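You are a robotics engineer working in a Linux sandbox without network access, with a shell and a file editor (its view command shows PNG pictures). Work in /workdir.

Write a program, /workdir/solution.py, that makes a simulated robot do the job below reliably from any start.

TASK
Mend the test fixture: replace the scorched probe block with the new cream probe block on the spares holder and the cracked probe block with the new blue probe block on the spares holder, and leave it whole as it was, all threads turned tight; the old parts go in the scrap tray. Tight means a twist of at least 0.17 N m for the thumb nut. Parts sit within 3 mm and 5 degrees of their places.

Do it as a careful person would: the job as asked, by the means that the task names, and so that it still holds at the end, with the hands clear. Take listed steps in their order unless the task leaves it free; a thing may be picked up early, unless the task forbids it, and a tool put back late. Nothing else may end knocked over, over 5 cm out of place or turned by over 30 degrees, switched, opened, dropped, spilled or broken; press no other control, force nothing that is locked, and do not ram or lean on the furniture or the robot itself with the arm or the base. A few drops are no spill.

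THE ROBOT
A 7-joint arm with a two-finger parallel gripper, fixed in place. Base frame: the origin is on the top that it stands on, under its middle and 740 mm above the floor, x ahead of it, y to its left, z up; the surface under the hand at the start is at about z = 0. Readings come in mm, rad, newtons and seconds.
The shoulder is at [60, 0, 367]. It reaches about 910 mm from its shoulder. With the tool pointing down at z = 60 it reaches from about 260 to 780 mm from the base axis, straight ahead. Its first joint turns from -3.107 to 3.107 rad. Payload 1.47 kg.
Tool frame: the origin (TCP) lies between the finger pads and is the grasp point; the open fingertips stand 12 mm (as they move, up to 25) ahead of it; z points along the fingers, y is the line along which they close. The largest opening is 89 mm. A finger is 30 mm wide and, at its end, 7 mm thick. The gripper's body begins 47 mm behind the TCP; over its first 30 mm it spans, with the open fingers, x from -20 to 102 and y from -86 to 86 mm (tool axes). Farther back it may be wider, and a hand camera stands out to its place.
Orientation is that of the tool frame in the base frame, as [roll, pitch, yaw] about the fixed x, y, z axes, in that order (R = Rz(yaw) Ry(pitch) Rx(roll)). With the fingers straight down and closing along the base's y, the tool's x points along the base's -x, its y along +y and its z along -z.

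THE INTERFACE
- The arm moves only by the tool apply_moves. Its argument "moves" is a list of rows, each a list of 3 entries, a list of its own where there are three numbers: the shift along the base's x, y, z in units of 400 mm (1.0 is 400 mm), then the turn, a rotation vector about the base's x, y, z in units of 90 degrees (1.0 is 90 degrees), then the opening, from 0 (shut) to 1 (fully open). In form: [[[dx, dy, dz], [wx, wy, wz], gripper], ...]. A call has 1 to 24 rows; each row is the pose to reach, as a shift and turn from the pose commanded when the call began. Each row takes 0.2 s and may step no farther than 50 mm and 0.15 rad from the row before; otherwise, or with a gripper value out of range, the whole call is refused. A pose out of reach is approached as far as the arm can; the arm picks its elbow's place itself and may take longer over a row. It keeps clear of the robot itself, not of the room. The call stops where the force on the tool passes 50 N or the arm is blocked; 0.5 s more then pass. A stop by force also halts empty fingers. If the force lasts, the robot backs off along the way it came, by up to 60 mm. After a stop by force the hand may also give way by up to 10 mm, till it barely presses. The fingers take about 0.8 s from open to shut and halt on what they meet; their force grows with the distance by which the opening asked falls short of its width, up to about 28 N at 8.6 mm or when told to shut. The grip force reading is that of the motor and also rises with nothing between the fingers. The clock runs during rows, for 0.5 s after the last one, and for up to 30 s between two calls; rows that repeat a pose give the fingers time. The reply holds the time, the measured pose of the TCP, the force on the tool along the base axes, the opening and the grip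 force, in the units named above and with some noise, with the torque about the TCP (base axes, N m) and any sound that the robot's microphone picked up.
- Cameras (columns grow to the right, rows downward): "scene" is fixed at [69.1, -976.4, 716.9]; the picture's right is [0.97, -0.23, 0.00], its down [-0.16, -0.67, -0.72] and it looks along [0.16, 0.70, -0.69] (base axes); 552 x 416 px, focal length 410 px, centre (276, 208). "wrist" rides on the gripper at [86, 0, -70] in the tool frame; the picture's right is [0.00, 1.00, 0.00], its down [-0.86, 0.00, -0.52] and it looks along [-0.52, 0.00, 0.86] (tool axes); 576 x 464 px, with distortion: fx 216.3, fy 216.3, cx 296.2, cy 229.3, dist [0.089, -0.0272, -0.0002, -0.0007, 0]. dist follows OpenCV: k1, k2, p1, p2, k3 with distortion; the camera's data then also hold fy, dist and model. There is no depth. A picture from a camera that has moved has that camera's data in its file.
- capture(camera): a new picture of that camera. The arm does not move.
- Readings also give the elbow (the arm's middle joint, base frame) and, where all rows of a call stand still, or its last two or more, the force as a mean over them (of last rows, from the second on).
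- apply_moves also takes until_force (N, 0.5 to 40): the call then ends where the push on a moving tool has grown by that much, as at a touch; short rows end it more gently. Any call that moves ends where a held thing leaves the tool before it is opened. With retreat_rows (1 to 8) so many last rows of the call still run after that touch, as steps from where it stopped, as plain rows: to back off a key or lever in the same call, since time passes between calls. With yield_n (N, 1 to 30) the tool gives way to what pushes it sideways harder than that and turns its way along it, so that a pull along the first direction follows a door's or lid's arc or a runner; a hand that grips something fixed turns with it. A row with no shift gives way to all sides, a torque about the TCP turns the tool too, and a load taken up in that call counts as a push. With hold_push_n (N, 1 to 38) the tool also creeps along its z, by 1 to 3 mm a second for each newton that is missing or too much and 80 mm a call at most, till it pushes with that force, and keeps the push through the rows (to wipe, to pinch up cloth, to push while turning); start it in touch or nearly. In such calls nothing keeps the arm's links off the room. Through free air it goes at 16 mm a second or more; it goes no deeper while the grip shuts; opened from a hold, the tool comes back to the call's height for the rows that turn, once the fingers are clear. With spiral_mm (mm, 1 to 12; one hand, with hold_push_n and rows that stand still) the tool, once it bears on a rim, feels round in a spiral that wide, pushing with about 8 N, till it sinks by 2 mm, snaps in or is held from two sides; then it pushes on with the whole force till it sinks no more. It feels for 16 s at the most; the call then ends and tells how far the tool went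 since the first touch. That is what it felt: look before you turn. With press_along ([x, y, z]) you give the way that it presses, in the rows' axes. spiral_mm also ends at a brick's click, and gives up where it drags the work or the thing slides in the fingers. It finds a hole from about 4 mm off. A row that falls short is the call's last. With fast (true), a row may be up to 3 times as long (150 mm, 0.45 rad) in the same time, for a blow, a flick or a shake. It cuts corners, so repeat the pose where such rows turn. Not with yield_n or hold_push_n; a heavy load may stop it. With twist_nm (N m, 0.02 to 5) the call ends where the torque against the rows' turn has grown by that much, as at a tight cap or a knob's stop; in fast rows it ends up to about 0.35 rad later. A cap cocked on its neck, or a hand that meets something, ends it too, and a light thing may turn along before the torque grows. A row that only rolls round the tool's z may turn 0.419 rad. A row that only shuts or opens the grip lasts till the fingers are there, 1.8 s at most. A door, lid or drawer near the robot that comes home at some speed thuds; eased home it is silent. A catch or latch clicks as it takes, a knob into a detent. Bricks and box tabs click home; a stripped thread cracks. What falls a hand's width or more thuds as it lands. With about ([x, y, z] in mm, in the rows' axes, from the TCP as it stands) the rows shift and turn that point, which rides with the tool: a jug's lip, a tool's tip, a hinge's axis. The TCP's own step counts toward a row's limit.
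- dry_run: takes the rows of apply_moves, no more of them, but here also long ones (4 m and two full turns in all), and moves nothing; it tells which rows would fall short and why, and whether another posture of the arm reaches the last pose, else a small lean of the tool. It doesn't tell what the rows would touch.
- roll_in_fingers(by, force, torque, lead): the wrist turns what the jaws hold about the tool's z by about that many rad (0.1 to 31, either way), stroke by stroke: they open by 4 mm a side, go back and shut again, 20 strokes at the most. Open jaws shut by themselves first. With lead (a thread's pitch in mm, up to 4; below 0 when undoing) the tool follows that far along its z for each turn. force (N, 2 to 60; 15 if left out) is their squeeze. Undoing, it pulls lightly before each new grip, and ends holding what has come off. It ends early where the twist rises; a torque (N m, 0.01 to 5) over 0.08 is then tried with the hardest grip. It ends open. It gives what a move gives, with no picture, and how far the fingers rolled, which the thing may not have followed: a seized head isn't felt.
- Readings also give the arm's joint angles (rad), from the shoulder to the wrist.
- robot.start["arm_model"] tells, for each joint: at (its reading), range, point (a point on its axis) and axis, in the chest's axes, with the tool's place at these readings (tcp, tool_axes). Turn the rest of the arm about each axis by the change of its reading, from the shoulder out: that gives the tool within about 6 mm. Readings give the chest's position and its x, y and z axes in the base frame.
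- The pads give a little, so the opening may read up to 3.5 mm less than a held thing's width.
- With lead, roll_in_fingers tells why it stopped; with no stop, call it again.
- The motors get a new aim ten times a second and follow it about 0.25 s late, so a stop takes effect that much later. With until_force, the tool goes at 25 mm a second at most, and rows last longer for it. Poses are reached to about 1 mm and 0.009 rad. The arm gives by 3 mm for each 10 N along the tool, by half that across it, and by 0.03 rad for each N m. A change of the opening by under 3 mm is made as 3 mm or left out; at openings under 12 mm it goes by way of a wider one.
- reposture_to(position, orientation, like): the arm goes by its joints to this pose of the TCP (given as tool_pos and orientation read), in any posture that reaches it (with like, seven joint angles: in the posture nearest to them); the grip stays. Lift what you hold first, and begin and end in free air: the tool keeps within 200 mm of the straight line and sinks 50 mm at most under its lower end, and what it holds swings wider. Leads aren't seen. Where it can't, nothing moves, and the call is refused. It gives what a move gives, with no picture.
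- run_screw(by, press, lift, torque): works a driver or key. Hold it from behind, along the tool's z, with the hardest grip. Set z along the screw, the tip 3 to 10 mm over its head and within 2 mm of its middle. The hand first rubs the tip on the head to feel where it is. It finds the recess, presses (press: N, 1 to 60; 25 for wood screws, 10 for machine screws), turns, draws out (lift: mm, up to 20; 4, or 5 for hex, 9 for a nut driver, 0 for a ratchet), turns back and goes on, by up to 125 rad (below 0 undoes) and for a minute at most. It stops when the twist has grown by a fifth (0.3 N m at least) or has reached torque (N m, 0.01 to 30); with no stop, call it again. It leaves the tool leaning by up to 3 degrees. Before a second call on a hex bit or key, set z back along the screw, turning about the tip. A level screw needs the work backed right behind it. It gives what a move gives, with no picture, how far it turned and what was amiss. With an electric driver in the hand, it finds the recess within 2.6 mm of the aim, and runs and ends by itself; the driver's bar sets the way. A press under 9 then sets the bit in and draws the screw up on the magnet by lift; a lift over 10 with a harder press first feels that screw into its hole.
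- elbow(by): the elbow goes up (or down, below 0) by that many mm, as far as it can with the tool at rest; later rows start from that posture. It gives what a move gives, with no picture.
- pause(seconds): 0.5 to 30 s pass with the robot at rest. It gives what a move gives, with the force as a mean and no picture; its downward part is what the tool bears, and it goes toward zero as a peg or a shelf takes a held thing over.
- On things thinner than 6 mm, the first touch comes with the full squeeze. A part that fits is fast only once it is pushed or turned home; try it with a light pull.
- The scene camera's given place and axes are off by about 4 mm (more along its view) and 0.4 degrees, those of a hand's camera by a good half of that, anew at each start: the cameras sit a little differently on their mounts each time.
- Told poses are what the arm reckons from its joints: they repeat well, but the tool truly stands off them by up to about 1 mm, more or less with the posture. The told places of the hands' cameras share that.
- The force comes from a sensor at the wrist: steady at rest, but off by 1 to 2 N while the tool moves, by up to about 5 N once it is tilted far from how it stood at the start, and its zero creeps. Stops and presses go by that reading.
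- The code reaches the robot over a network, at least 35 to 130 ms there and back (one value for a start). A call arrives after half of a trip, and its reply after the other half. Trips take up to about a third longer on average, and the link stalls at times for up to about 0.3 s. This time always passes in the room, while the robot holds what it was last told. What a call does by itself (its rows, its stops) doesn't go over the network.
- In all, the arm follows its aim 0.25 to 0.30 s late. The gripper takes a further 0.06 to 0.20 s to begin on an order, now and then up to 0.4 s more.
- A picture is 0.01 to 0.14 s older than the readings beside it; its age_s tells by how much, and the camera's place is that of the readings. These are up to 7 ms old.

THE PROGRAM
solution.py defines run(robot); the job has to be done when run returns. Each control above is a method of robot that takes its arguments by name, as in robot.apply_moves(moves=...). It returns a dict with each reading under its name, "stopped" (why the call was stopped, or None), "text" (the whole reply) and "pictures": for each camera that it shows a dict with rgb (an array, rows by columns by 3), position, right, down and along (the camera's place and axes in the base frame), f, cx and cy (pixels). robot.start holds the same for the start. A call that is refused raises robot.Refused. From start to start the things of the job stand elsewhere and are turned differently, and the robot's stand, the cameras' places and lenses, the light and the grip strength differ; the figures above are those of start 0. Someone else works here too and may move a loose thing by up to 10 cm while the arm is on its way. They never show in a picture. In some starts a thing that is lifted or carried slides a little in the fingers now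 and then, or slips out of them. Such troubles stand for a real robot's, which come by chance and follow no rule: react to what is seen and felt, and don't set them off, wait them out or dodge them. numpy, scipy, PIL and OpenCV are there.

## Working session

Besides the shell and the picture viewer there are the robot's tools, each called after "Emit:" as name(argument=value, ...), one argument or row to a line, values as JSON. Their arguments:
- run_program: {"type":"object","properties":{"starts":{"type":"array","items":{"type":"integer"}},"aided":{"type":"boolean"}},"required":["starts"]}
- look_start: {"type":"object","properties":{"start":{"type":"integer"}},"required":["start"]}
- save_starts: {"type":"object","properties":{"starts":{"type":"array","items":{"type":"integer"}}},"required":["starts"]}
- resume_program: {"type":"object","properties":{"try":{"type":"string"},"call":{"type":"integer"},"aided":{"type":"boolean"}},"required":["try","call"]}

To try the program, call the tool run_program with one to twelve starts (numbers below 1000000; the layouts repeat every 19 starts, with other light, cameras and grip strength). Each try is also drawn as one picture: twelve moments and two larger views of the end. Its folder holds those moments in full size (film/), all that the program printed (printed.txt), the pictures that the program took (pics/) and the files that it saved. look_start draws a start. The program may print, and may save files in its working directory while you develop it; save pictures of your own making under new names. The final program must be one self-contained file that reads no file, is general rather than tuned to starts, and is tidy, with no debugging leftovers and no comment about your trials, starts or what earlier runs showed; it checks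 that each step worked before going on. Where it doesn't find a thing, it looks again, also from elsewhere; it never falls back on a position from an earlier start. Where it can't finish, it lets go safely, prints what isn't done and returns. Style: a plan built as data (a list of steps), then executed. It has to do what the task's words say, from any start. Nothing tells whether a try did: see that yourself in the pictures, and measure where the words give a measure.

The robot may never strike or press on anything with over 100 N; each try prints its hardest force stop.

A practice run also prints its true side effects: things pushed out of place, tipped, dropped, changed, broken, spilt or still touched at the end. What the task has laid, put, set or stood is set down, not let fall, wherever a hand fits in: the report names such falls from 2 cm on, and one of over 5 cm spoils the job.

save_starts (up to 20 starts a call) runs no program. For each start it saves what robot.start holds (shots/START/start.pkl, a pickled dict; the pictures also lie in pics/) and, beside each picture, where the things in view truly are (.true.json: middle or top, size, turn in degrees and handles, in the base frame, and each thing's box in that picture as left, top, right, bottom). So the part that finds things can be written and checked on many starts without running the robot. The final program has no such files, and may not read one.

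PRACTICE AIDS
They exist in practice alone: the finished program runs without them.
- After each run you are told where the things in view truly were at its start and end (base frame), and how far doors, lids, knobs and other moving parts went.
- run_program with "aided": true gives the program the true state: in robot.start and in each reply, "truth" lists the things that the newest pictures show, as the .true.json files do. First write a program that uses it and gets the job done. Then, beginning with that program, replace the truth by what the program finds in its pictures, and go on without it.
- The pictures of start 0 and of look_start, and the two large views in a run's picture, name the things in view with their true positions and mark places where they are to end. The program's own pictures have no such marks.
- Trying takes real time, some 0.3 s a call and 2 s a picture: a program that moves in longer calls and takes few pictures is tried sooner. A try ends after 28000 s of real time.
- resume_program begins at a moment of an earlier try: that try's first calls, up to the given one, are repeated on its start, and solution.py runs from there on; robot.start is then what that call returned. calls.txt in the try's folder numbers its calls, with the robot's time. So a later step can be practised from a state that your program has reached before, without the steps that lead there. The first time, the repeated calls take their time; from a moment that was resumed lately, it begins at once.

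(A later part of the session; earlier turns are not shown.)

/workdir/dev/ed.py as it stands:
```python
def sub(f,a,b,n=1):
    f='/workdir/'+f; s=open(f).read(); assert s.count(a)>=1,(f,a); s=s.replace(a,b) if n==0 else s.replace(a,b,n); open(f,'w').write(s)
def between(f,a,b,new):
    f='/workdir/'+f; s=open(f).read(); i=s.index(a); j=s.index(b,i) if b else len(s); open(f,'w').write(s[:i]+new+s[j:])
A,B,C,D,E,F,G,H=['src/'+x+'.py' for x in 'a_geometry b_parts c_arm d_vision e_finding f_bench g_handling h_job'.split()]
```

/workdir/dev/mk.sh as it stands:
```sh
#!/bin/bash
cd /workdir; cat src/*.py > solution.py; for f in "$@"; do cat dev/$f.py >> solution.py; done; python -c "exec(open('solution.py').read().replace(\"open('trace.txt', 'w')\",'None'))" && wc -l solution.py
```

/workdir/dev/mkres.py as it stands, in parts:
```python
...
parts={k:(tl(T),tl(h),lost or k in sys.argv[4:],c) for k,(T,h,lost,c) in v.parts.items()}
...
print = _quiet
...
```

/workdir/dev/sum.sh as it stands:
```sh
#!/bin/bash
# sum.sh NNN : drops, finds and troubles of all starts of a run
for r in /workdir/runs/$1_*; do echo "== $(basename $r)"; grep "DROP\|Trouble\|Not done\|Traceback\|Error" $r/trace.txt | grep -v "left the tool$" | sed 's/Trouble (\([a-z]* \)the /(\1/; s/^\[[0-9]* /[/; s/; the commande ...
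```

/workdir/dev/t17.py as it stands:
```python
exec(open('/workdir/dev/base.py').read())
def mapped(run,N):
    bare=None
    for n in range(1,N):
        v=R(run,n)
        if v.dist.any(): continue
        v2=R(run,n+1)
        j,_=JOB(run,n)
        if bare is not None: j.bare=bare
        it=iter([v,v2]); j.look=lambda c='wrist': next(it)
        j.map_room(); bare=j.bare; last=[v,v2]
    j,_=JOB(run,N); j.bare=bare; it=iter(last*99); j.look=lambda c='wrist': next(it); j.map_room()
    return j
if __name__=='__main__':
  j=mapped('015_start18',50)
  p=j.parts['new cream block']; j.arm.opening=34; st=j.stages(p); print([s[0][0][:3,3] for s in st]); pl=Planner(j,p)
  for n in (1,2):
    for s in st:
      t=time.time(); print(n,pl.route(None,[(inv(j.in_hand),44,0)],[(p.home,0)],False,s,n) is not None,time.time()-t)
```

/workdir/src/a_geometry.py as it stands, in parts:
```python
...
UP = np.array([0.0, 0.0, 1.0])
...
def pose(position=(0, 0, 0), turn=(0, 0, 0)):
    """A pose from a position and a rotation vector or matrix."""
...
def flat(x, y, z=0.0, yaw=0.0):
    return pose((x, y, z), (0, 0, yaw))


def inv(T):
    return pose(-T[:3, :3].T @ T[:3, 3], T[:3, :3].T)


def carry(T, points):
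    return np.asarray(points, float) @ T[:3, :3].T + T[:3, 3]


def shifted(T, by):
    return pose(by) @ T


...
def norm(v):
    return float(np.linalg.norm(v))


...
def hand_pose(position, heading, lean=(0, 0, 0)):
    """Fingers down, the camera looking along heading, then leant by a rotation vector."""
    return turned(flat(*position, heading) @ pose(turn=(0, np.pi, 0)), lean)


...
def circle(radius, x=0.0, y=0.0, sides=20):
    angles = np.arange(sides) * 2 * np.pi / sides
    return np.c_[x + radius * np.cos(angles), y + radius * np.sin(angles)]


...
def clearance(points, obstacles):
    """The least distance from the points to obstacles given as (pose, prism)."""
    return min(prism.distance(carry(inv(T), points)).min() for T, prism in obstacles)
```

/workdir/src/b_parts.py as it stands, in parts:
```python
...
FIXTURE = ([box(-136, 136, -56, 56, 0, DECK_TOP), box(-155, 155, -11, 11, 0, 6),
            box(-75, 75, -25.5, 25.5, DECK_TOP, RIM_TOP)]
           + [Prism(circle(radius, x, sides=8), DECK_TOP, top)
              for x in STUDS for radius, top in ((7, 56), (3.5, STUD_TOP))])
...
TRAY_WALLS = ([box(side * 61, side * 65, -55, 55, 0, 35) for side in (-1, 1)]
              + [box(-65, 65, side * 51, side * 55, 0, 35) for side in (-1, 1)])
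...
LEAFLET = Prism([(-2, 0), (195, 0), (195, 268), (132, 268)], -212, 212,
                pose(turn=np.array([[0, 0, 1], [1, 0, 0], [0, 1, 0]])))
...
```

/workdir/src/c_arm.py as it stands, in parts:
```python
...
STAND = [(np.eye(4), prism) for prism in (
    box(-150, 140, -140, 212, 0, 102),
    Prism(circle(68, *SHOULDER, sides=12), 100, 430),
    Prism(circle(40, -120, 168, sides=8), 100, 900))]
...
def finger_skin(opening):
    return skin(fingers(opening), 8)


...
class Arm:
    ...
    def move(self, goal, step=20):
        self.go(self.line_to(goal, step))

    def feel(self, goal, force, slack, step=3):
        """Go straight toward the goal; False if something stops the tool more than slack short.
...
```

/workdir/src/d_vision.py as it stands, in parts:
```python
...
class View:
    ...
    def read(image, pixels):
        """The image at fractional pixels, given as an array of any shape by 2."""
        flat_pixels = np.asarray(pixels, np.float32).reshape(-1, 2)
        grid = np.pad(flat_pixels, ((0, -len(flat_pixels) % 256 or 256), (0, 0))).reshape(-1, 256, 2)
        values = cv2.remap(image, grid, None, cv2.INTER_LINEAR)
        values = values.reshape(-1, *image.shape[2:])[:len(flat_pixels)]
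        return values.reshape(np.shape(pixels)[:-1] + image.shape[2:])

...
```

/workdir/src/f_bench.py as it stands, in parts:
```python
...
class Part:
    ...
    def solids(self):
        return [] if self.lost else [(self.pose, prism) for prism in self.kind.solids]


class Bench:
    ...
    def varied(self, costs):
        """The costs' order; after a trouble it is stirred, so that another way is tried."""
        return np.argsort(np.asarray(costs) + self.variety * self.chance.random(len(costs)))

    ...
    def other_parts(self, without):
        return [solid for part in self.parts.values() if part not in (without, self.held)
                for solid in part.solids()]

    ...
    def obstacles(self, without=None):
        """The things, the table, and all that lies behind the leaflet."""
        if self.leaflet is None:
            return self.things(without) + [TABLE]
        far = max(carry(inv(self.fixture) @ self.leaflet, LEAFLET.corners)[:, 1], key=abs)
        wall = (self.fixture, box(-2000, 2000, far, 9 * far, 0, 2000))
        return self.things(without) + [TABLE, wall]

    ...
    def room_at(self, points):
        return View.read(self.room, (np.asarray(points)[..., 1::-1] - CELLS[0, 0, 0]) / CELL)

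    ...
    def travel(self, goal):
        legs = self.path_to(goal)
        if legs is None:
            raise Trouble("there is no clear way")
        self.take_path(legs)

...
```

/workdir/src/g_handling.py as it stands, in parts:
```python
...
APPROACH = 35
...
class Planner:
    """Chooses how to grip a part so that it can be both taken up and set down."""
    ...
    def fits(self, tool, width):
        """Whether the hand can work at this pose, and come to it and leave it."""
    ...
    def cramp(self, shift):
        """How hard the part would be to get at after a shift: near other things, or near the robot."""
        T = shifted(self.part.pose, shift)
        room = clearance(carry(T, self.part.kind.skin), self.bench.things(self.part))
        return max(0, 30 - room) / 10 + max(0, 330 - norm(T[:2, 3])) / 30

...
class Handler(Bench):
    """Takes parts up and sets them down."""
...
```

View /workdir/pics/a.png

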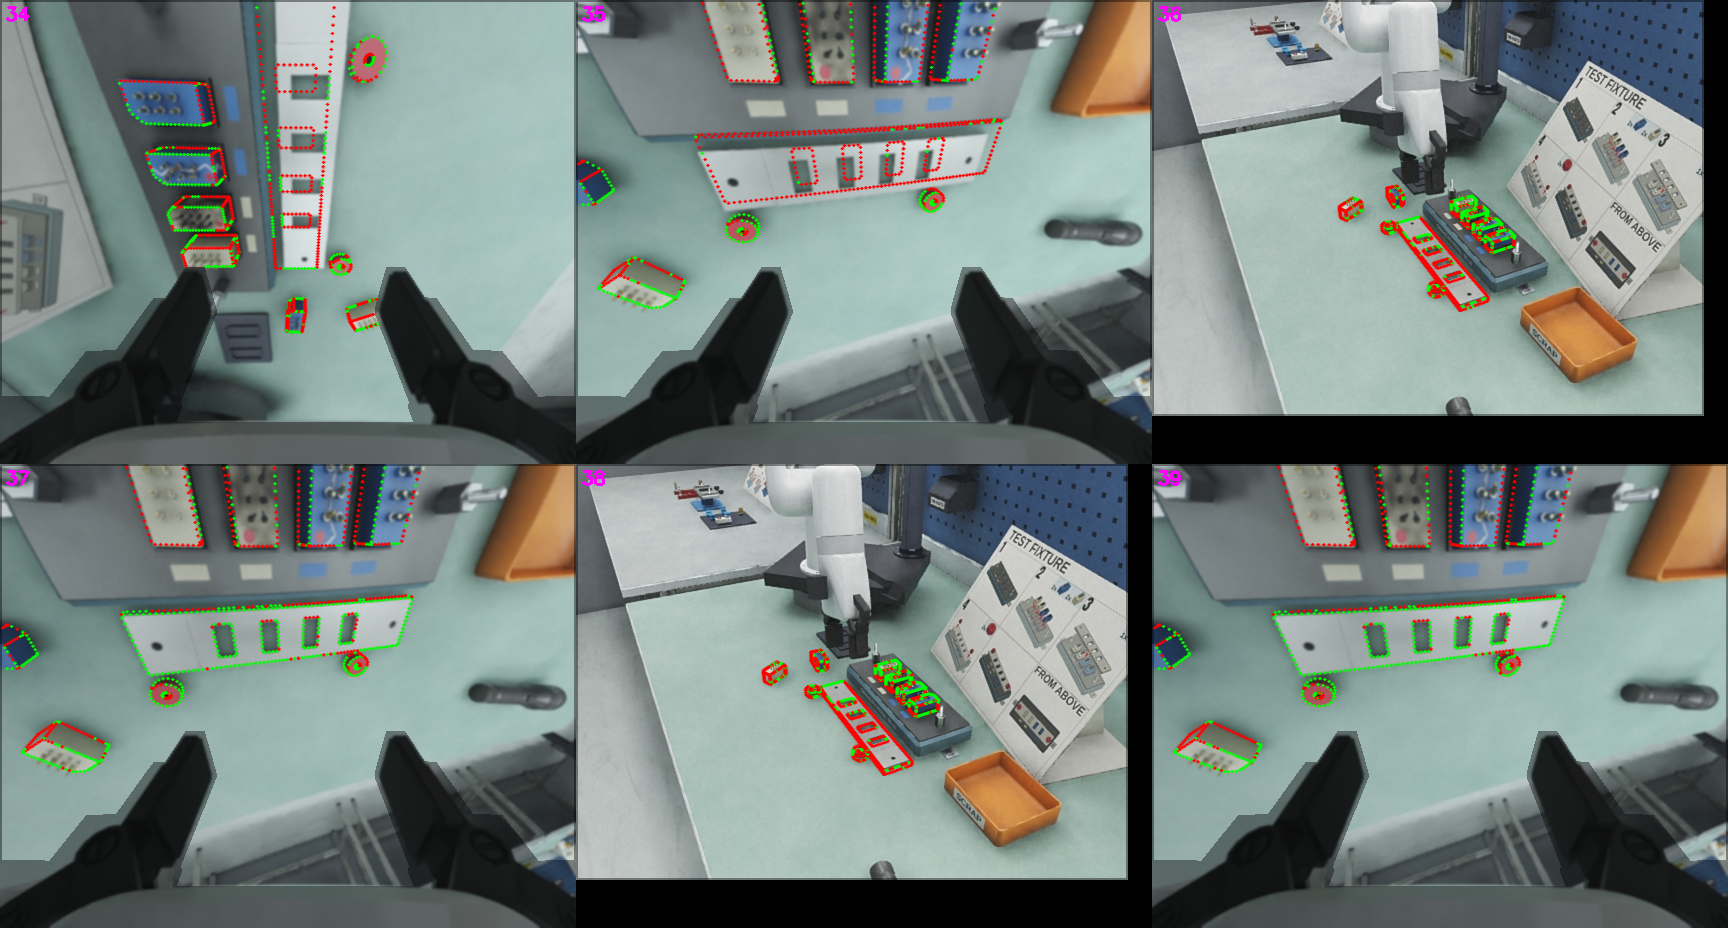

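```bash
cd /workdir; grep -n " 52[0-9]\.\| 51[0-9]\." runs/035_start68/calls.txt | cut -c1-120 | head -30; head -3 runs/035_start68/calls.txt | cut -c1-200
```

```text
153:153 510.9 s apply_moves
154:154 512.5 s pause
155:155 513.9 s apply_moves
156:156 515.7 s apply_moves
157:157 517.3 s pause
158:158 519.6 s apply_moves
159:159 520.6 s apply_moves
160:160 520.6 s capture
161:161 525.0 s apply_moves
162:162 526.0 s apply_moves
163:163 526.1 s capture
1 0.1 s capture
2 0.2 s capture
3 2.6 s apply_moves
```

```bash
cd /workdir; cat > /tmp/e.py <<'EOF'
exec(open('/workdir/dev/ed.py').read())
between(F,'''    def things(self, without=None):''','''    def obstacles(self''','''    def furniture(self):
        """The large things that are known, as (pose, prism)."""
        things = ((self.fixture, FIXTURE), (self.leaflet, [LEAFLET]), (self.tray, TRAY_WALLS))
        return STAND + [(T, prism) for T, prisms in things if T is not None for prism in prisms]

    def things(self, without=None):
        return self.furniture() + self.other_parts(without)

''')
between(G,'''    def cramp(self, shift):''','''class Handler(Bench):''','''    def cramp(self, shift):
        """How hard the part would be to get at after a shift: near other things, or near the robot."""
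        T = shifted(self.part.pose, shift)
        points = carry(T, self.part.kind.skin)
        return (max(0, 30 - clearance(points, self.bench.furniture())) / 10
                + np.clip(30 - clearance(points, self.bench.things(self.part)), 0, 30) / 25
                + max(0, 330 - norm(T[:2, 3])) / 30)

    def easings(self):
        """The directions and lengths of the shifts that ease the part's cramp, with their costs."""
        now = self.cramp(np.zeros(3))
        for angle, length in itertools.product(np.arange(16) * np.pi / 8, (35, 15)):
            way = flat(0, 0, 0, angle)[:3, 0]
            gain = now - self.cramp(length * way)
            if now > 0 and gain > 0.3 - self.bench.variety / 2 and self.cramp(length * way / 3) < now + 0.1:
                yield angle, length, (self.bench.room_at(self.part.pose[:3, 3] + 80 * way) == 0) - gain

    def push(self):
        """Where the shut fingertips begin and end an easing, and the force that stops them; or None.

        They push the part from behind or, where there is no room for that, drag it by its top.
        """
        part, pushes, costs = self.part, [], []
        heights = carry(part.pose, part.kind.skin)[:, 2]
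        leans = [(0, 0, 0)] + [(*lean, 0) for size in (0.45, 0.8) for lean in circle(size, sides=8)]
        for (angle, length, cost), (side, on_top), quarter, lean in itertools.product(
                self.easings(), ((0, False), (-10, False), (10, False), (0, True)), range(4), leans):
            way, across = flat(0, 0, 0, angle)[:3, :2].T
            tool = hand_pose(part.pose[:3, 3] + side * across, angle + quarter * np.pi / 2, lean)
            pushes.append((tool, way, length, on_top))
            costs.append(cost + 2 * norm(lean) + abs(side) / 30 + 1.5 * on_top)
        for tool, way, length, on_top in (pushes[k] for k in self.bench.varied(costs)):
            tips = carry(tool, finger_skin(0))
            tips = tips[tips[:, 2] < tips[:, 2].min() + 5]
            height = heights.max() - 3 if on_top else heights.min() + 3
            tool = shifted(tool, (*(tool[:3, 3] - tips.mean(0))[:2], height - tips[:, 2].min()))
            while not on_top and clearance(carry(tool, finger_skin(0)), part.solids()) < 3:
                tool = shifted(tool, -3 * way)
            end = shifted(tool, (length + 3) * way)
            if self.fits(tool, 0) and self.fits(end, 0):
                return tool, end, 14 if on_top else 5
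        return None


''')
between(G,'''        self.arm.opening = 0
        self.travel(shifted(push[0]''','''        self.arm.move(shifted(self.arm.aim, APPROACH * UP), step=8)''','''        start, end, force = push
        self.arm.opening = 0
        self.travel(shifted(start, APPROACH * UP))
        part.lost = True
        if self.arm.feel(start, force, 3):
            self.arm.feel(end, force, 3)
''')
EOF
python /tmp/e.py; cat > /tmp/t.py <<'EOF'
exec(open('/workdir/dev/t17.py').read().split("if __name__")[0])
j=mapped('035_start68',39); p=j.parts['plate']; t=time.time(); r=Planner(j,p).push(); print(time.time()-t)
print([(inv(j.fixture)@T)[:3] for T in r[:2]], r[2])
EOF
python /tmp/t.py; python dev/mkres.py 035_start68 39 "lay the guide plate" plate; dev/mk.sh trace res
```

```text
1.4965825080871582
[array([[  0.93,  -0.38,  -0.  ,  10.61],
       [ -0.38,  -0.93,  -0.  , -91.79],
       [  0.  ,   0.  ,  -1.  ,  29.6 ]]), array([[   0.93,   -0.38,   -0.  ,   -3.8 ],
       [  -0.38,   -0.93,   -0.  , -126.95],
       [   0.  ,    0.  ,   -1.  ,   29.6 ]])] 14
1884 solution.py
```

Emit:
resume_program(
  try="035_start68",
  call=163,
  aided=true,
)

```text
start 68: the program ran to its end; ended at 1272 s after 308 calls; force stops 0; side effects: none; picture: runs/036_start68/film.png
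truly, at the start (base frame, mm): cream probe block middle [375.0, 248.0, 51.0], turned 45.0 degrees; cream probe block middle [403.0, 25.0, 17.0], turned -107.0 degrees; blue probe block middle [332.0, 93.0, 17.0], turned -51.0 degrees; blue probe block middle [459.0, 333.0, 51.0], turned 45.0 degrees; guide plate middle [417.0, 290.0, 60.0], turned 45.0 degrees; thumb nut middle [338.0, 211.0, 72.0], turned 45.0 degrees; thumb nut middle [496.0, 369.0, 72.0], turned 45.0 degrees; scorched probe block middle [403.0, 276.0, 51.0], turned 45.0 degrees; cracked probe block middle [431.0, 304.0, 51.0], turned 45.0 degrees; scrap top [608.0, 481.0, 4.0], turned 45.0 degrees; leaflet middle [327.0, 491.0, 133.0], turned 34.0 degrees; scrap tray middle [608.0, 481.0, 18.0], turned 45.0 degrees; spares holder middle [230.0, 103.0, 6.0], turned 45.0 degrees
truly, at the end (base frame, mm): cream probe block middle [375.0, 248.0, 51.0], turned 45.0 degrees; cream probe block middle [403.0, 276.0, 51.0], turned 45.0 degrees; blue probe block middle [431.0, 304.0, 51.0], turned 45.0 degrees; blue probe block middle [459.0, 333.0, 51.0], turned 45.0 degrees; guide plate middle [418.0, 291.0, 60.0], turned 45.0 degrees; thumb nut middle [338.0, 211.0, 72.0], turned 38.0 degrees; thumb nut middle [496.0, 369.0, 72.0], turned -10.0 degrees; scorched probe block middle [593.0, 465.0, 21.0], turned 45.0 degrees; cracked probe block middle [626.0, 500.0, 21.0], turned 45.0 degrees; scrap top [608.0, 481.0, 4.0], turned 45.0 degrees; leaflet middle [327.0, 491.0, 133.0], turned 34.0 degrees; scrap tray middle [608.0, 481.0, 18.0], turned 45.0 degrees; spares holder middle [230.0, 103.0, 6.0], turned 45.0 degrees
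The fixture is mended.
clock 1271.4 pictures 67
```

```bash
cd /workdir; sed -n 1,40p runs/036_start68/trace.txt | cut -c1-190; dev/sum.sh 036
```

```text
[526 p2] Done: restore
[535 p4] result pale n2 s2 [ 10.2 -92.    4. ] yaw -0.4 tilt 0.0 share 0.82 lead 0.82 
[535 p6] route stops 0 None 
[535 p8] route stops 3 None 
[535 p8] route stops 3 None 
[535 p8] route stops 3 None 
[535 p8] route stops 3 None 
[545 p8] feel True short [0.8 0.2 2.9] F [-1.6, -1.5, 5.0] M [0.09, -0.02, -0.02]  
[549 p8] feel True short [0.9 2.3 2.8] F [-0.6, 1.3, 5.0] M [0.15, -0.03, -0.04]  
[559 p10] result pale n2 s2 [  -0.2 -123.6    4. ] yaw 0.2 tilt 0.0 share 0.85 lead 0.85 
[559 p10] route stops 0 w 50 grasp [ 0.  -0.  21.1] to [   9.8 -228.1    4. ] yaw 0.0 tilt 0.0 
[566 p11] confirm [  -0.5 -124.     4. ] yaw 0.3 tilt 0.0 d [ 0.  -0.5  0. ] share 0.82
[570 p11] feel True short [-0.4 -0.3 -0.3] F [-0.1, -1.0, -0.4] M [0.14, -0.01, 0.0]  
[571 p11] set_opening 40.0 -> 49.9 
[574 p11] feel True short [ 0.   0.1 -0.4] F [-0.2, -1.0, -2.3] M [0.14, -0.02, -0.01]  
[574 p12] refit_held d [0.2 0.  0. ] [-0.   0.   0.2] share 0.77 kept 0.77 at [   0.3 -124.    30. ] yaw 0.1 tilt 0.1 
[574 p12] route stops 0 w 50 grasp [-0.7  0.1 20.7] to [   9.8 -228.1    4. ] yaw 0.0 tilt 0.0 
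[577 p13] refit_held d [ 0.   0.1 -0.1] [-0.  0. -0.] share 0.72 kept 0.72 at [   9.8 -228.3   23.3] yaw 0.1 tilt 0.0 
[581 p13] feel True short [-0.4  0.3  4.5] F [-0.2, -1.0, -2.4] M [0.13, -0.02, -0.01] stopped in row 12: the force on the tool changed b 
[583 p13] set_opening 59.9 -> 59.5 
[585 p14] confirm [   9.9 -227.4    4. ] yaw -0.0 tilt 0.0 d [-0.4  0.6  0. ] share 0.83
[585 p14] Done: lay the guide plate aside
[595 p16] Done: tell the damaged blocks from the sound ones
[595 p17] find_tray [261.1   1.   -0. ] yaw -0.7 tilt 0.0 
[603 p19] find_tray [271.    0.3  -0. ] yaw -0.1 tilt 0.0 
[603 p19] route stops 0 w 44 grasp [ 0.  -0.  22.7] to [246.    0.3  15. ] yaw -0.1 tilt 0.0 
[610 p20] confirm [-20.1  -0.9  45. ] yaw 1.0 tilt 0.0 d [ 0.6 -0.7  0. ] share 0.65
[613 p20] feel True short [ 0.2 -0.3  0.7] F [0.2, -0.8, -0.8] M [0.11, 0.03, 0.0]  
[615 p20] set_opening 34.0 -> 44.0 
[617 p20] feel True short [-0.5  0.1 -0.4] F [-0.1, -0.4, -0.7] M [0.05, -0.01, -0.01]  
[617 p21] refit_held d [ 0.1 -0.   0.1] [-0. -0. -0.] share 0.50 kept 0.50 at [-20.4  -0.5  70.8] yaw 1.0 tilt 0.1 
[617 p21] route stops 0 w 44 grasp [-0.   0.  22.5] to [246.    0.3  15. ] yaw -0.1 tilt 0.0 
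[622 p22] refit_held d [-0. -0.  0.] [-0. -0.  0.] share 0.55 kept 0.55 at [245.7  -0.4  65.3] yaw -0.0 tilt 0.1 
[623 p22] refit_tray [271.   2.  -0.] yaw -0.1 tilt 0.0 share 0.48 n1 
[625 p23] refit_held d [-0.5 -0.   0.7] [-0.  -2.1  0. ] share 0.79 kept 0.63 at [245.6  -0.1  54.3] yaw -0.0 tilt 2.0 
[633 p23] feel True short [1.1 0.  3.6] F [-0.1, -0.6, 2.6] M [-0.01, -0.02, 0.0]  
[634 p23] set_opening 54.0 -> 53.9 
[636 p24] confirm [247.7  -0.6  15. ] yaw -1.5 tilt 0.0 d [1.9 0.6 0. ] share 0.70
[636 p24] Done: put the scorched block in the scrap tray
[636 p24] route stops 0 w 44 grasp [ 0.  -0.  22.7] to [-20.  -0.  45.] yaw -0.0 tilt 0.0 
== 036_start68
[p47] (screw first thumb nut tight): the part is not where it was expected
[p54] (screw second thumb nut tight): the part is not where it was expected
```

```bash
cd /workdir; dev/mk.sh trace drop
```

```text
1891 solution.py
```

Emit:
run_program(
  starts=[70,71,72,73,74,75,76,77,78,79],
  aided=true,
)

```text
start 70: the program ran to its end; ended at 1419 s after 550 calls; force stops 0; side effects: none; picture: runs/037_start70/film.png
truly, at the start (base frame, mm): cream probe block middle [248.0, -375.0, 51.0], turned -45.0 degrees; cream probe block middle [259.0, -257.0, 17.0], turned 106.0 degrees; blue probe block middle [17.0, -342.0, 17.0], turned -50.0 degrees; blue probe block middle [332.0, -460.0, 51.0], turned -45.0 degrees; guide plate middle [290.0, -417.0, 60.0], turned -45.0 degrees; thumb nut middle [211.0, -338.0, 72.0], turned -45.0 degrees; thumb nut middle [369.0, -496.0, 72.0], turned -45.0 degrees; scorched probe block middle [276.0, -403.0, 51.0], turned -45.0 degrees; cracked probe block middle [304.0, -431.0, 51.0], turned -45.0 degrees; scrap top [481.0, -608.0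, 4.0], turned -45.0 degrees; leaflet middle [432.0, -162.0, 133.0], turned -53.0 degrees; scrap tray middle [481.0, -608.0, 18.0], turned -45.0 degrees; spares holder middle [103.0, -230.0, 6.0], turned -45.0 degrees
truly, at the end (base frame, mm): cream probe block middle [248.0, -375.0, 51.0], turned -45.0 degrees; cream probe block middle [275.0, -403.0, 51.0], turned -45.0 degrees; blue probe block middle [304.0, -432.0, 51.0], turned -45.0 degrees; blue probe block middle [332.0, -460.0, 51.0], turned -45.0 degrees; guide plate middle [290.0, -418.0, 60.0], turned -45.0 degrees; thumb nut middle [211.0, -338.0, 72.0], turned -44.0 degrees; thumb nut middle [369.0, -496.0, 72.0], turned -72.0 degrees; scorched probe block middle [457.0, -588.0, 21.0], turned -45.0 degrees; cracked probe block middle [494.0, -621.0, 15.0], turned -72.0 degrees; scrap top [489.0, -617.0, 4.0], turned -42.0 degrees; spares holder middle [103.0, -230.0, 6.0], turned -45.0 degrees; scrap tray middle [489.0, -617.0, 18.0], turned -42.0 degrees; leaflet middle [432.0, -162.0, 133.0], turned -53.0 degrees
The fixture is mended.
clock 1418.7 pictures 120

start 71: the program ran to its end; ended at 1468 s after 559 calls; force stops 0; side effects: tf scorched was dropped, not set down; picture: runs/037_start71/film.png
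truly, at the start (base frame, mm): cream probe block middle [390.0, 260.0, 51.0], turned 0.0 degrees; cream probe block middle [316.0, 98.0, 17.0], turned 129.0 degrees; blue probe block middle [185.0, 359.0, 17.0], turned 131.0 degrees; blue probe block middle [510.0, 260.0, 51.0], turned 0.0 degrees; guide plate middle [450.0, 260.0, 60.0], turned 0.0 degrees; thumb nut middle [338.0, 260.0, 72.0], turned 0.0 degrees; thumb nut middle [562.0, 260.0, 72.0], turned 0.0 degrees; scorched probe block middle [430.0, 260.0, 51.0], turned 0.0 degrees; cracked probe block middle [470.0, 260.0, 51.0], turned 0.0 degrees; scrap top [720.0, 260.0, 4.0], turned 0.0 degrees; spares holder middle [185.0, 260.0, 6.0], turned 0.0 degrees
truly, at the end (base frame, mm): cream probe block middle [390.0, 260.0, 51.0], turned 0.0 degrees; cream probe block middle [430.0, 260.0, 51.0], turned 0.0 degrees; blue probe block middle [470.0, 260.0, 51.0], turned 0.0 degrees; blue probe block middle [510.0, 260.0, 51.0], turned 0.0 degrees; guide plate middle [451.0, 260.0, 60.0], turned 0.0 degrees; thumb nut middle [338.0, 260.0, 72.0], turned -130.0 degrees; thumb nut middle [562.0, 260.0, 72.0], turned 163.0 degrees; scorched probe block middle [679.0, 273.0, 15.0], turned -143.0 degrees; cracked probe block middle [721.0, 262.0, 21.0], turned 0.0 degrees; scrap top [720.0, 260.0, 4.0], turned 0.0 degrees; scrap tray middle [720.0, 260.0, 18.0], turned 0.0 degrees; spares holder middle [185.0, 260.0, 6.0], turned 0.0 degrees; leaflet middle [505.0, 551.0, 133.0], turned -1.0 degrees
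The fixture is mended.
clock 1468.0 pictures 117

start 72: the program ran to its end; ended at 1560 s after 620 calls; force stops 0; side effects: none; picture: runs/037_start72/film.png
truly, at the start (base frame, mm): cream probe block middle [260.0, -390.0, 51.0], turned -90.0 degrees; cream probe block middle [88.0, -258.0, 21.0], turned 123.0 degrees; blue probe block middle [316.0, -189.0, 17.0], turned 24.0 degrees; blue probe block middle [260.0, -510.0, 51.0], turned -90.0 degrees; guide plate middle [260.0, -450.0, 60.0], turned -90.0 degrees; thumb nut middle [260.0, -338.0, 72.0], turned -90.0 degrees; thumb nut middle [260.0, -562.0, 72.0], turned -90.0 degrees; scorched probe block middle [260.0, -430.0, 51.0], turned -90.0 degrees; cracked probe block middle [260.0, -470.0, 51.0], turned -90.0 degrees; scrap top [260.0, -720.0, 4.0], turned -90.0 degrees; leaflet middle [507.0, -475.0, 133.0], turned -87.0 degrees
truly, at the end (base frame, mm): cream probe block middle [260.0, -390.0, 51.0], turned -90.0 degrees; cream probe block middle [260.0, -430.0, 51.0], turned -90.0 degrees; blue probe block middle [260.0, -470.0, 51.0], turned -90.0 degrees; blue probe block middle [260.0, -510.0, 51.0], turned -90.0 degrees; guide plate middle [260.0, -450.0, 60.0], turned -90.0 degrees; thumb nut middle [260.0, -338.0, 72.0], turned -127.0 degrees; thumb nut middle [260.0, -562.0, 72.0], turned -140.0 degrees; scorched probe block middle [259.0, -680.0, 21.0], turned -92.0 degrees; cracked probe block middle [261.0, -721.0, 21.0], turned -90.0 degrees; scrap top [260.0, -720.0, 4.0], turned -90.0 degrees; spares holder middle [153.0, -198.0, 6.0], turned -113.0 degrees; leaflet middle [507.0, -475.0, 133.0], turned -87.0 degrees; scrap tray middle [260.0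, -720.0, 18.0], turned -90.0 degrees
The fixture is mended.
clock 1560.0 pictures 127

start 73: the program ran to its end; ended at 1166 s after 499 calls; force stops 0; side effects: none; picture: runs/037_start73/film.png
truly, at the start (base frame, mm): cream probe block middle [390.0, 260.0, 51.0], turned 0.0 degrees; cream probe block middle [269.0, 391.0, 17.0], turned 175.0 degrees; blue probe block middle [99.0, 376.0, 17.0], turned 158.0 degrees; blue probe block middle [510.0, 260.0, 51.0], turned 0.0 degrees; guide plate middle [450.0, 260.0, 60.0], turned 0.0 degrees; thumb nut middle [338.0, 260.0, 72.0], turned 0.0 degrees; thumb nut middle [562.0, 260.0, 72.0], turned 0.0 degrees; scorched probe block middle [430.0, 260.0, 51.0], turned 0.0 degrees; cracked probe block middle [470.0, 260.0, 51.0], turned 0.0 degrees; scrap top [720.0, 260.0, 4.0], turned 0.0 degrees; spares holder middle [185.0, 260.0, 6.0], turned 0.0 degrees
truly, at the end (base frame, mm): cream probe block middle [390.0, 260.0, 51.0], turned 0.0 degrees; cream probe block middle [430.0, 260.0, 51.0], turned 0.0 degrees; blue probe block middle [470.0, 260.0, 51.0], turned 0.0 degrees; blue probe block middle [510.0, 260.0, 51.0], turned 0.0 degrees; guide plate middle [451.0, 261.0, 60.0], turned 0.0 degrees; thumb nut middle [338.0, 260.0, 72.0], turned -15.0 degrees; thumb nut middle [524.0, 49.0, 8.0], turned -41.0 degrees; scorched probe block middle [697.0, 261.0, 21.0], turned 0.0 degrees; cracked probe block middle [740.0, 261.0, 21.0], turned -28.0 degrees; scrap top [720.0, 260.0, 4.0], turned 0.0 degrees; spares holder middle [185.0, 260.0, 6.0], turned 0.0 degrees; leaflet middle [526.0, 489.0, 133.0], turned -6.0 degrees; scrap tray middle [720.0, 260.0, 18.0],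 turned 0.0 degrees
Not done: screw the second thumb nut tight; check that the scorched block lies in the tray; check that the cracked block lies in the tray; take the hand away
clock 1166.0 pictures 118

start 74: the program ran to its end; ended at 1487 s after 573 calls; force stops 1, the hardest at 50 N; side effects: none; picture: runs/037_start74/film.png
truly, at the start (base frame, mm): cream probe block middle [310.0, -340.0, 51.0], turned -90.0 degrees; cream probe block middle [188.0, -159.0, 17.0], turned -73.0 degrees; blue probe block middle [135.0, -466.0, 17.0], turned -111.0 degrees; blue probe block middle [310.0, -460.0, 51.0], turned -90.0 degrees; guide plate middle [310.0, -400.0, 60.0], turned -90.0 degrees; thumb nut middle [310.0, -288.0, 72.0], turned -90.0 degrees; thumb nut middle [310.0, -512.0, 72.0], turned -90.0 degrees; scorched probe block middle [310.0, -380.0, 51.0], turned -90.0 degrees; cracked probe block middle [310.0, -420.0, 51.0], turned -90.0 degrees; scrap top [310.0, -670.0, 4.0], turned -90.0 degrees; spares holder middle [310.0, -135.0, 6.0], turned -90.0 degrees; leaflet middle [631.0, -473.0, 133.0], turned -93.0 degrees
truly, at the end (base frame, mm): cream probe block middle [310.0, -340.0, 51.0], turned -90.0 degrees; cream probe block middle [310.0, -380.0, 51.0], turned -90.0 degrees; blue probe block middle [310.0, -420.0, 51.0], turned -90.0 degrees; blue probe block middle [310.0, -460.0, 51.0], turned -90.0 degrees; guide plate middle [310.0, -401.0, 60.0], turned -90.0 degrees; thumb nut middle [310.0, -288.0, 72.0], turned -126.0 degrees; thumb nut middle [310.0, -512.0, 72.0], turned -179.0 degrees; scorched probe block middle [310.0, -646.0, 21.0], turned -86.0 degrees; cracked probe block middle [311.0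, -694.0, 21.0], turned -90.0 degrees; scrap top [310.0, -670.0, 4.0], turned -90.0 degrees; scrap tray middle [310.0, -670.0, 18.0], turned -90.0 degrees; spares holder middle [310.0, -135.0, 6.0], turned -90.0 degrees; leaflet middle [631.0, -473.0, 133.0], turned -93.0 degrees
The fixture is mended.
clock 1487.0 pictures 126

start 75: the program ran to its end; ended at 1761 s after 658 calls; force stops 0; side effects: none; picture: runs/037_start75/film.png
truly, at the start (base frame, mm): cream probe block middle [310.0, -440.0, 51.0], turned -90.0 degrees; cream probe block middle [361.0, -265.0, 11.0], turned 61.0 degrees; blue probe block middle [425.0, -147.0, 17.0], turned -110.0 degrees; blue probe block middle [310.0, -560.0, 51.0], turned -90.0 degrees; guide plate middle [310.0, -500.0, 60.0], turned -90.0 degrees; thumb nut middle [310.0, -388.0, 72.0], turned -90.0 degrees; thumb nut middle [310.0, -612.0, 72.0], turned -90.0 degrees; scorched probe block middle [310.0, -480.0, 51.0], turned -90.0 degrees; cracked probe block middle [310.0, -520.0, 51.0], turned -90.0 degrees; scrap top [310.0, -770.0, 4.0], turned -90.0 degrees; leaflet middle [559.0, -451.0, 133.0], turned -100.0 degrees; spares holder middle [284.0, -246.0, 6.0], turned -80.0 degrees
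truly, at the end (base frame, mm): cream probe block middle [310.0, -440.0, 51.0], turned -90.0 degrees; cream probe block middle [310.0, -480.0, 51.0], turned -90.0 degrees; blue probe block middle [310.0, -520.0, 51.0], turned -90.0 degrees; blue probe block middle [310.0, -560.0, 51.0], turned -90.0 degrees; guide plate middle [310.0, -501.0, 60.0], turned -90.0 degrees; thumb nut middle [310.0, -388.0, 72.0], turned -105.0 degrees; thumb nut middle [310.0, -612.0, 72.0], turned -165.0 degrees; scorched probe block middle [284.0, -754.0, 15.0], turned -41.0 degrees; cracked probe block middle [311.0, -793.0, 21.0], turned -60.0 degrees; scrap top [310.0, -766.0, 4.0], turned -90.0 degrees; scrap tray middle [310.0, -766.0, 18.0], turned -90.0 degrees; leaflet middle [559.0, -451.0, 133.0], turned -100.0 degrees; spares holder middle [284.0, -246.0, 6.0], turned -80.0 degrees
The fixture is mended.
clock 1760.7 pictures 137

start 76: the program ran to its end; ended at 1679 s after 627 calls; force stops 0; side effects: none; picture: runs/037_start76/film.png
truly, at the start (base frame, mm): cream probe block middle [260.0, -290.0, 51.0], turned -90.0 degrees; cream probe block middle [142.0, -433.0, 17.0], turned -29.0 degrees; blue probe block middle [280.0, 44.0, 17.0], turned 102.0 degrees; blue probe block middle [260.0, -410.0, 51.0], turned -90.0 degrees; guide plate middle [260.0, -350.0, 60.0], turned -90.0 degrees; thumb nut middle [260.0, -238.0, 72.0], turned -90.0 degrees; thumb nut middle [260.0, -462.0, 72.0], turned -90.0 degrees; scorched probe block middle [260.0, -330.0, 51.0], turned -90.0 degrees; cracked probe block middle [260.0, -370.0, 51.0], turned -90.0 degrees; scrap top [260.0, -620.0, 4.0], turned -90.0 degrees; scrap tray middle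 [260.0, -620.0, 18.0], turned -90.0 degrees; leaflet middle [464.0, -285.0, 133.0], turned -76.0 degrees
truly, at the end (base frame, mm): cream probe block middle [260.0, -290.0, 51.0], turned -90.0 degrees; cream probe block middle [260.0, -330.0, 51.0], turned -90.0 degrees; blue probe block middle [260.0, -370.0, 51.0], turned -90.0 degrees; blue probe block middle [260.0, -410.0, 51.0], turned -90.0 degrees; guide plate middle [260.0, -351.0, 60.0], turned -90.0 degrees; thumb nut middle [260.0, -238.0, 72.0], turned 126.0 degrees; thumb nut middle [260.0, -462.0, 72.0], turned -133.0 degrees; scorched probe block middle [261.0, -646.0, 21.0], turned -89.0 degrees; cracked probe block middle [252.0, -603.0, 21.0], turned -89.0 degrees; scrap top [260.0, -620.0, 4.0], turned -90.0 degrees; leaflet middle [464.0, -285.0, 133.0], turned -76.0 degrees; spares holder middle [260.0, -85.0, 6.0], turned -90.0 degrees; scrap tray middle [260.0, -620.0, 18.0], turned -90.0 degrees
The fixture is mended.
clock 1678.5 pictures 128

start 77: the program ran to its end; ended at 3229 s after 1372 calls; force stops 0; side effects: none; picture: runs/037_start77/film.png
truly, at the start (base frame, mm): cream probe block middle [190.0, 440.0, 51.0], turned 90.0 degrees; cream probe block middle [140.0, 310.0, 19.0], turned 86.0 degrees; blue probe block middle [293.0, 183.0, 17.0], turned 172.0 degrees; blue probe block middle [190.0, 560.0, 51.0], turned 90.0 degrees; guide plate middle [190.0, 500.0, 60.0], turned 90.0 degrees; thumb nut middle [190.0, 388.0, 72.0], turned 90.0 degrees; thumb nut middle [190.0, 612.0, 72.0], turned 90.0 degrees; scorched probe block middle [190.0, 480.0, 51.0], turned 90.0 degrees; cracked probe block middle [190.0, 520.0, 51.0], turned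 90.0 degrees; scrap top [190.0, 770.0, 4.0], turned 90.0 degrees; leaflet middle [-87.0, 514.0, 133.0], turned 84.0 degrees
truly, at the end (base frame, mm): cream probe block middle [190.0, 440.0, 51.0], turned 90.0 degrees; cream probe block middle [484.0, -48.0, 11.0], turned 93.0 degrees; blue probe block middle [334.0, 258.0, 17.0], turned 171.0 degrees; blue probe block middle [190.0, 560.0, 51.0], turned 90.0 degrees; guide plate middle [420.0, 480.0, 4.0], turned 90.0 degrees; thumb nut middle [316.0, 392.0, 8.0], turned 25.0 degrees; thumb nut middle [316.0, 557.0, 8.0], turned 84.0 degrees; scorched probe block middle [177.0, 782.0, 15.0], turned 20.0 degrees; cracked probe block middle [190.0, 520.0, 51.0], turned 90.0 degrees; scrap top [190.0, 770.0, 4.0], turned 90.0 degrees; leaflet middle [-87.0, 514.0, 133.0], turned 84.0 degrees; scrap tray middle [190.0, 770.0, 18.0], turned 90.0 degrees; spares holder middle [155.0, 231.0, 6.0], turned 103.0 degrees
Not done: fit the new cream block; put the cracked block in the scrap tray; fit the new blue block; check that all blocks sit in their pockets; put the guide plate back; screw the first thumb nut tight; screw the second thumb nut tight; check that the scorched block lies in the tray; check that the cracked block lies in the tray; take the hand away
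clock 3228.5 pictures 404

start 78: the program ran to its end; ended at 2322 s after 1290 calls; force stops 0; side effects: none; picture: runs/037_start78/film.png
truly, at the start (base frame, mm): cream probe block middle [389.0, 50.0, 51.0], turned -45.0 degrees; cream probe block middle [269.0, 156.0, 19.0], turned 1.0 degrees; blue probe block middle [190.0, 34.0, 23.0], turned -34.0 degrees; blue probe block middle [474.0, -35.0, 51.0], turned -45.0 degrees; guide plate middle [431.0, 7.0, 60.0], turned -45.0 degrees; thumb nut middle [352.0, 86.0, 72.0], turned -45.0 degrees; thumb nut middle [511.0, -72.0, 72.0], turned -45.0 degrees; scorched probe block middle [417.0, 21.0, 51.0], turned -45.0 degrees; cracked probe block middle [445.0, -7.0, 51.0], turned -45.0 degrees; scrap top [622.0, -184.0, 4.0], turned -45.0 degrees; torch middle [537.0, -424.0, 22.0], turned -58.0 degrees; scrap tray middle [622.0, -184.0, 18.0], turned -45.0 degrees
truly, at the end (base frame, mm): cream probe block middle [389.0, 50.0, 51.0], turned -45.0 degrees; cream probe block middle [417.0, 21.0, 51.0], turned -45.0 degrees; blue probe block middle [442.0, -5.0, 48.0], turned -49.0 degrees; blue probe block middle [474.0, -35.0, 51.0], turned -45.0 degrees; guide plate middle [331.0, -315.0, 4.0], turned -96.0 degrees; thumb nut middle [274.0, 7.0, 8.0], turned 177.0 degrees; thumb nut middle [421.0, -165.0, 8.0], turned -35.0 degrees; scorched probe block middle [641.0, -201.0, 21.0], turned -47.0 degrees; cracked probe block middle [605.0, -145.0, 21.0], turned -71.0 degrees; scrap top [622.0, -184.0, 4.0], turned -45.0 degrees; spares holder middle [221.0, 100.0, 6.0], turned -74.0 degrees; scrap tray middle [622.0, -184.0, 18.0], turned -45.0 degrees; leaflet middle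 [715.0, 139.0, 133.0], turned -43.0 degrees
Not done: put the guide plate back; screw the first thumb nut tight; screw the second thumb nut tight; check that the scorched block lies in the tray; check that the cracked block lies in the tray; take the hand away
clock 2321.6 pictures 222

start 79: the program ran to its end; ended at 1519 s after 555 calls; force stops 0; side effects: none; picture: runs/037_start79/film.png
truly, at the start (base frame, mm): cream probe block middle [340.0, 310.0, 51.0], turned 0.0 degrees; cream probe block middle [340.0, 409.0, 17.0], turned 15.0 degrees; blue probe block middle [37.0, 352.0, 17.0], turned 6.0 degrees; blue probe block middle [460.0, 310.0, 51.0], turned 0.0 degrees; guide plate middle [400.0, 310.0, 60.0], turned 0.0 degrees; thumb nut middle [288.0, 310.0, 72.0], turned 0.0 degrees; thumb nut middle [512.0, 310.0, 72.0], turned 0.0 degrees; scorched probe block middle [380.0, 310.0, 51.0], turned 0.0 degrees; cracked probe block middle [420.0, 310.0, 51.0], turned 0.0 degrees; scrap top [670.0, 310.0, 4.0], turned 0.0 degrees; spares holder middle [135.0, 310.0, 6.0], turned 0.0 degrees; leaflet middle [510.0, 589.0, 133.0], turned -8.0 degrees
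truly, at the end (base frame, mm): cream probe block middle [340.0, 310.0, 51.0], turned 0.0 degrees; cream probe block middle [380.0, 310.0, 51.0], turned 0.0 degrees; blue probe block middle [420.0, 310.0, 51.0], turned 0.0 degrees; blue probe block middle [460.0, 310.0, 51.0], turned 0.0 degrees; guide plate middle [401.0, 310.0, 60.0], turned 0.0 degrees; thumb nut middle [288.0, 310.0, 72.0], turned -15.0 degrees; thumb nut middle [512.0, 310.0, 72.0], turned -56.0 degrees; scorched probe block middle [706.0, 310.0, 15.0], turned -165.0 degrees; cracked probe block middle [647.0, 311.0, 21.0], turned 0.0 degrees; scrap top [671.0, 310.0, 4.0], turned 0.0 degrees; spares holder middle [135.0, 310.0, 6.0], turned 0.0 degrees; scrap tray middle [671.0, 310.0, 18.0], turned 0.0 degrees; leaflet middle [510.0, 589.0, 133.0], turned -8.0 degrees
The fixture is mended.
clock 1519.0 pictures 117
```

```bash
cd /workdir; for s in 73 77 78; do r=runs/037_start$s; echo "== $s"; grep "DROP\|Trouble\|Not done\|Traceback\|Error" $r/trace.txt | grep -v "left the tool$" | sed 's/Trouble (\([a-z]* \)the /(\1/; s/^\[[0-9]* /[/; s/; the commanded pose.*//' | cut -c1-135 | uniq -c -f1 | sed 's/^ *1 //; s/^ *//'; done
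```

```text
== 73
[p24] DROP first nut at [-101.6  -78.1   83. ] yaw 49.9 tilt 0.2 w 13.6
[p36] DROP second nut at [112.7 -63.5  88.3] yaw 56.3 tilt 0.2 w 13.6
[p48] DROP plate at [   1.1 -260.6   13.1] yaw -0.1 tilt 0.0 w 39.6
[p48] (lay guide plate aside): the part left the fingers
[p70] DROP cracked block at [295.8   1.7  54.5] yaw -0.0 tilt 0.1 w 34.0
12 [p93] (screw second thumb nut tight): a move did not arrive: it ended elsewhere
[p118] Not done: screw the second thumb nut tight; check that the scorched block lies in the tray; check that the cracked block lies in
== 77
[p19] DROP first nut at [-112.1   -0.4  105.4] yaw 36.6 tilt 0.3 w 14.4
[p19] (unscrew first thumb nut): the part left the fingers
[p47] DROP scorched block at [245.8  -1.2  55.4] yaw -0.1 tilt 0.1 w 34.6
[p54] (fit new cream block): a move did not arrive: stopped in row 6: the held thing left the tool
[p60] DROP new cream block at [-55.2 -42.7 116.5] yaw 7.2 tilt 29.1 w 11.9
[p78] (fit new cream block): the part cannot be made out in the fingers
[p84] (fit new cream block): a move did not arrive: stopped in row 18: the held thing left the tool
8 [p121] (fit new cream block): the part is nowhere to be seen
[p404] Not done: fit the new cream block; put the cracked block in the scrap tray; fit the new blue block; check that all blocks sit in
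== 78
[p21] DROP first nut at [-110.7   -0.3  108.8] yaw 146.2 tilt 1.7 w 13.6
[p57] DROP cracked block at [245.8   1.   54.6] yaw 0.5 tilt 0.1 w 34.0
[p71] DROP plate at [ 0.1  0.1 84.8] yaw -0.1 tilt 0.2 w 39.6
8 [p87] (put guide plate back): the part does not go into its place
3 [p221] (put guide plate back): a move did not arrive: it ended elsewhere
[p222] Not done: put the guide plate back; screw the first thumb nut tight; screw the second thumb nut tight; check that the scorched b
```

```bash
cd /workdir; grep -n "p9[0-9]\]" runs/037_start73/trace.txt | cut -c1-200 | tail -32
```

```text
215:[1040 p91] route stops 1 w 24 grasp [  9.7 -16.7  11.2] to [ 105.7 -185.4   10. ] yaw -45.0 tilt 0.0 
216:[1044 p92] confirm [ -27.8 -155.4   12. ] yaw 75.5 tilt 90.0 d [-1.9  0.7 -0. ] share 0.88
217:[1048 p92] feel True short [-0.1  0.5 -0.2] F [0.3, 0.7, 0.9] M [-0.09, 0.1, -0.07]  
218:[1050 p92] set_opening 14.0 -> 22.0 
219:[1052 p92] feel True short [ 0.2 -0.  -0. ] F [0.1, 0.7, 0.5] M [-0.1, 0.04, -0.06]  
220:[1052 p93] refit_held d [-0.1  0.  -0. ] [0. 0. 0.] share 0.70 kept 0.70 at [ -27.4 -155.3   38.3] yaw 75.6 tilt 90.0 
221:[1052 p93] route stops 0 None 
222:[1052 p93] route stops 1 w 24 grasp [  9.4 -16.4  11.5] to [ 105.7 -185.4   10. ] yaw -45.0 tilt 0.0 
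223:[1060 p93] follow {} it ended elsewhere at [  48.6 -177.6  120.5] yaw -28.7 tilt 141.0 w 22.0 
224:[1060 p93] Trouble (screw the second thumb nut tight): a move did not arrive: it ended elsewhere
225:[1062 p93] call pause  z 120.3 w 22.0 j [-0.991, 0.845, 0.927, 2.082, -3.081, -0.284, -3.039] None {} 
226:[1065 p93] call pause  z 150.5 w 22.0 j [-1.025, 0.771, 0.977, 2.093, -3.044, -0.335, -3.021] None {} 
227:[1066 p93] call elbow 200 z 150.5 w 22.0 j [-1.025, 0.771, 0.977, 2.093, -3.044, -0.335, -3.021] None {} 
228:[1066 p93] route stops 0 None 
229:[1066 p95] route stops 1 w 24 grasp [  9.4 -16.4  11.5] to [  30.7 -185.5   10. ] yaw -0.0 tilt 0.0 
230:[1068 p95] follow {} it ended elsewhere at [  48.7 -177.2  149.5] yaw -24.8 tilt 141.9 w 22.0 
231:[1068 p95] Trouble (screw the second thumb nut tight): a move did not arrive: it ended elsewhere
232:[1070 p95] call pause  z 149.4 w 22.0 j [-0.991, 0.78, 0.963, 2.058, -3.079, -0.374, -3.046] None {} 
233:[1070 p95] call elbow 200 z 149.4 w 22.0 j [-0.991, 0.78, 0.963, 2.058, -3.079, -0.374, -3.046] None {} 
234:[1070 p95] route stops 0 None 
235:[1070 p97] route stops 1 w 24 grasp [  9.4 -16.4  11.5] to [ 120.7 -185.3   10. ] yaw -45.0 tilt 0.0 
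236:[1072 p97] follow {} it ended elsewhere at [  48.9 -175.7  150.4] yaw -24.7 tilt 141.9 w 22.0 
237:[1072 p97] Trouble (screw the second thumb nut tight): a move did not arrive: it ended elsewhere
238:[1074 p97] call pause  z 150.4 w 22.0 j [-0.99, 0.777, 0.965, 2.058, -3.075, -0.374, -3.044] None {} 
239:[1075 p97] call elbow 200 z 150.3 w 22.0 j [-0.99, 0.777, 0.965, 2.058, -3.075, -0.374, -3.044] None {} 
240:[1075 p97] route stops 0 None 
241:[1075 p99] route stops 1 w 24 grasp [  9.4 -16.4  11.5] to [  90.7 -185.4   10. ] yaw -0.0 tilt 0.0 
242:[1076 p99] follow {} it ended elsewhere at [  49.6 -175.2  150.4] yaw -24.2 tilt 142.5 w 22.0 
243:[1076 p99] Trouble (screw the second thumb nut tight): a move did not arrive: it ended elsewhere
244:[1078 p99] call pause  z 150.5 w 22.0 j [-0.972, 0.768, 0.956, 2.053, -3.079, -0.379, -3.039] None {} 
245:[1079 p99] call elbow 200 z 150.5 w 22.0 j [-0.972, 0.768, 0.956, 2.053, -3.079, -0.379, -3.039] None {} 
246:[1079 p99] route stops 0 None 
```

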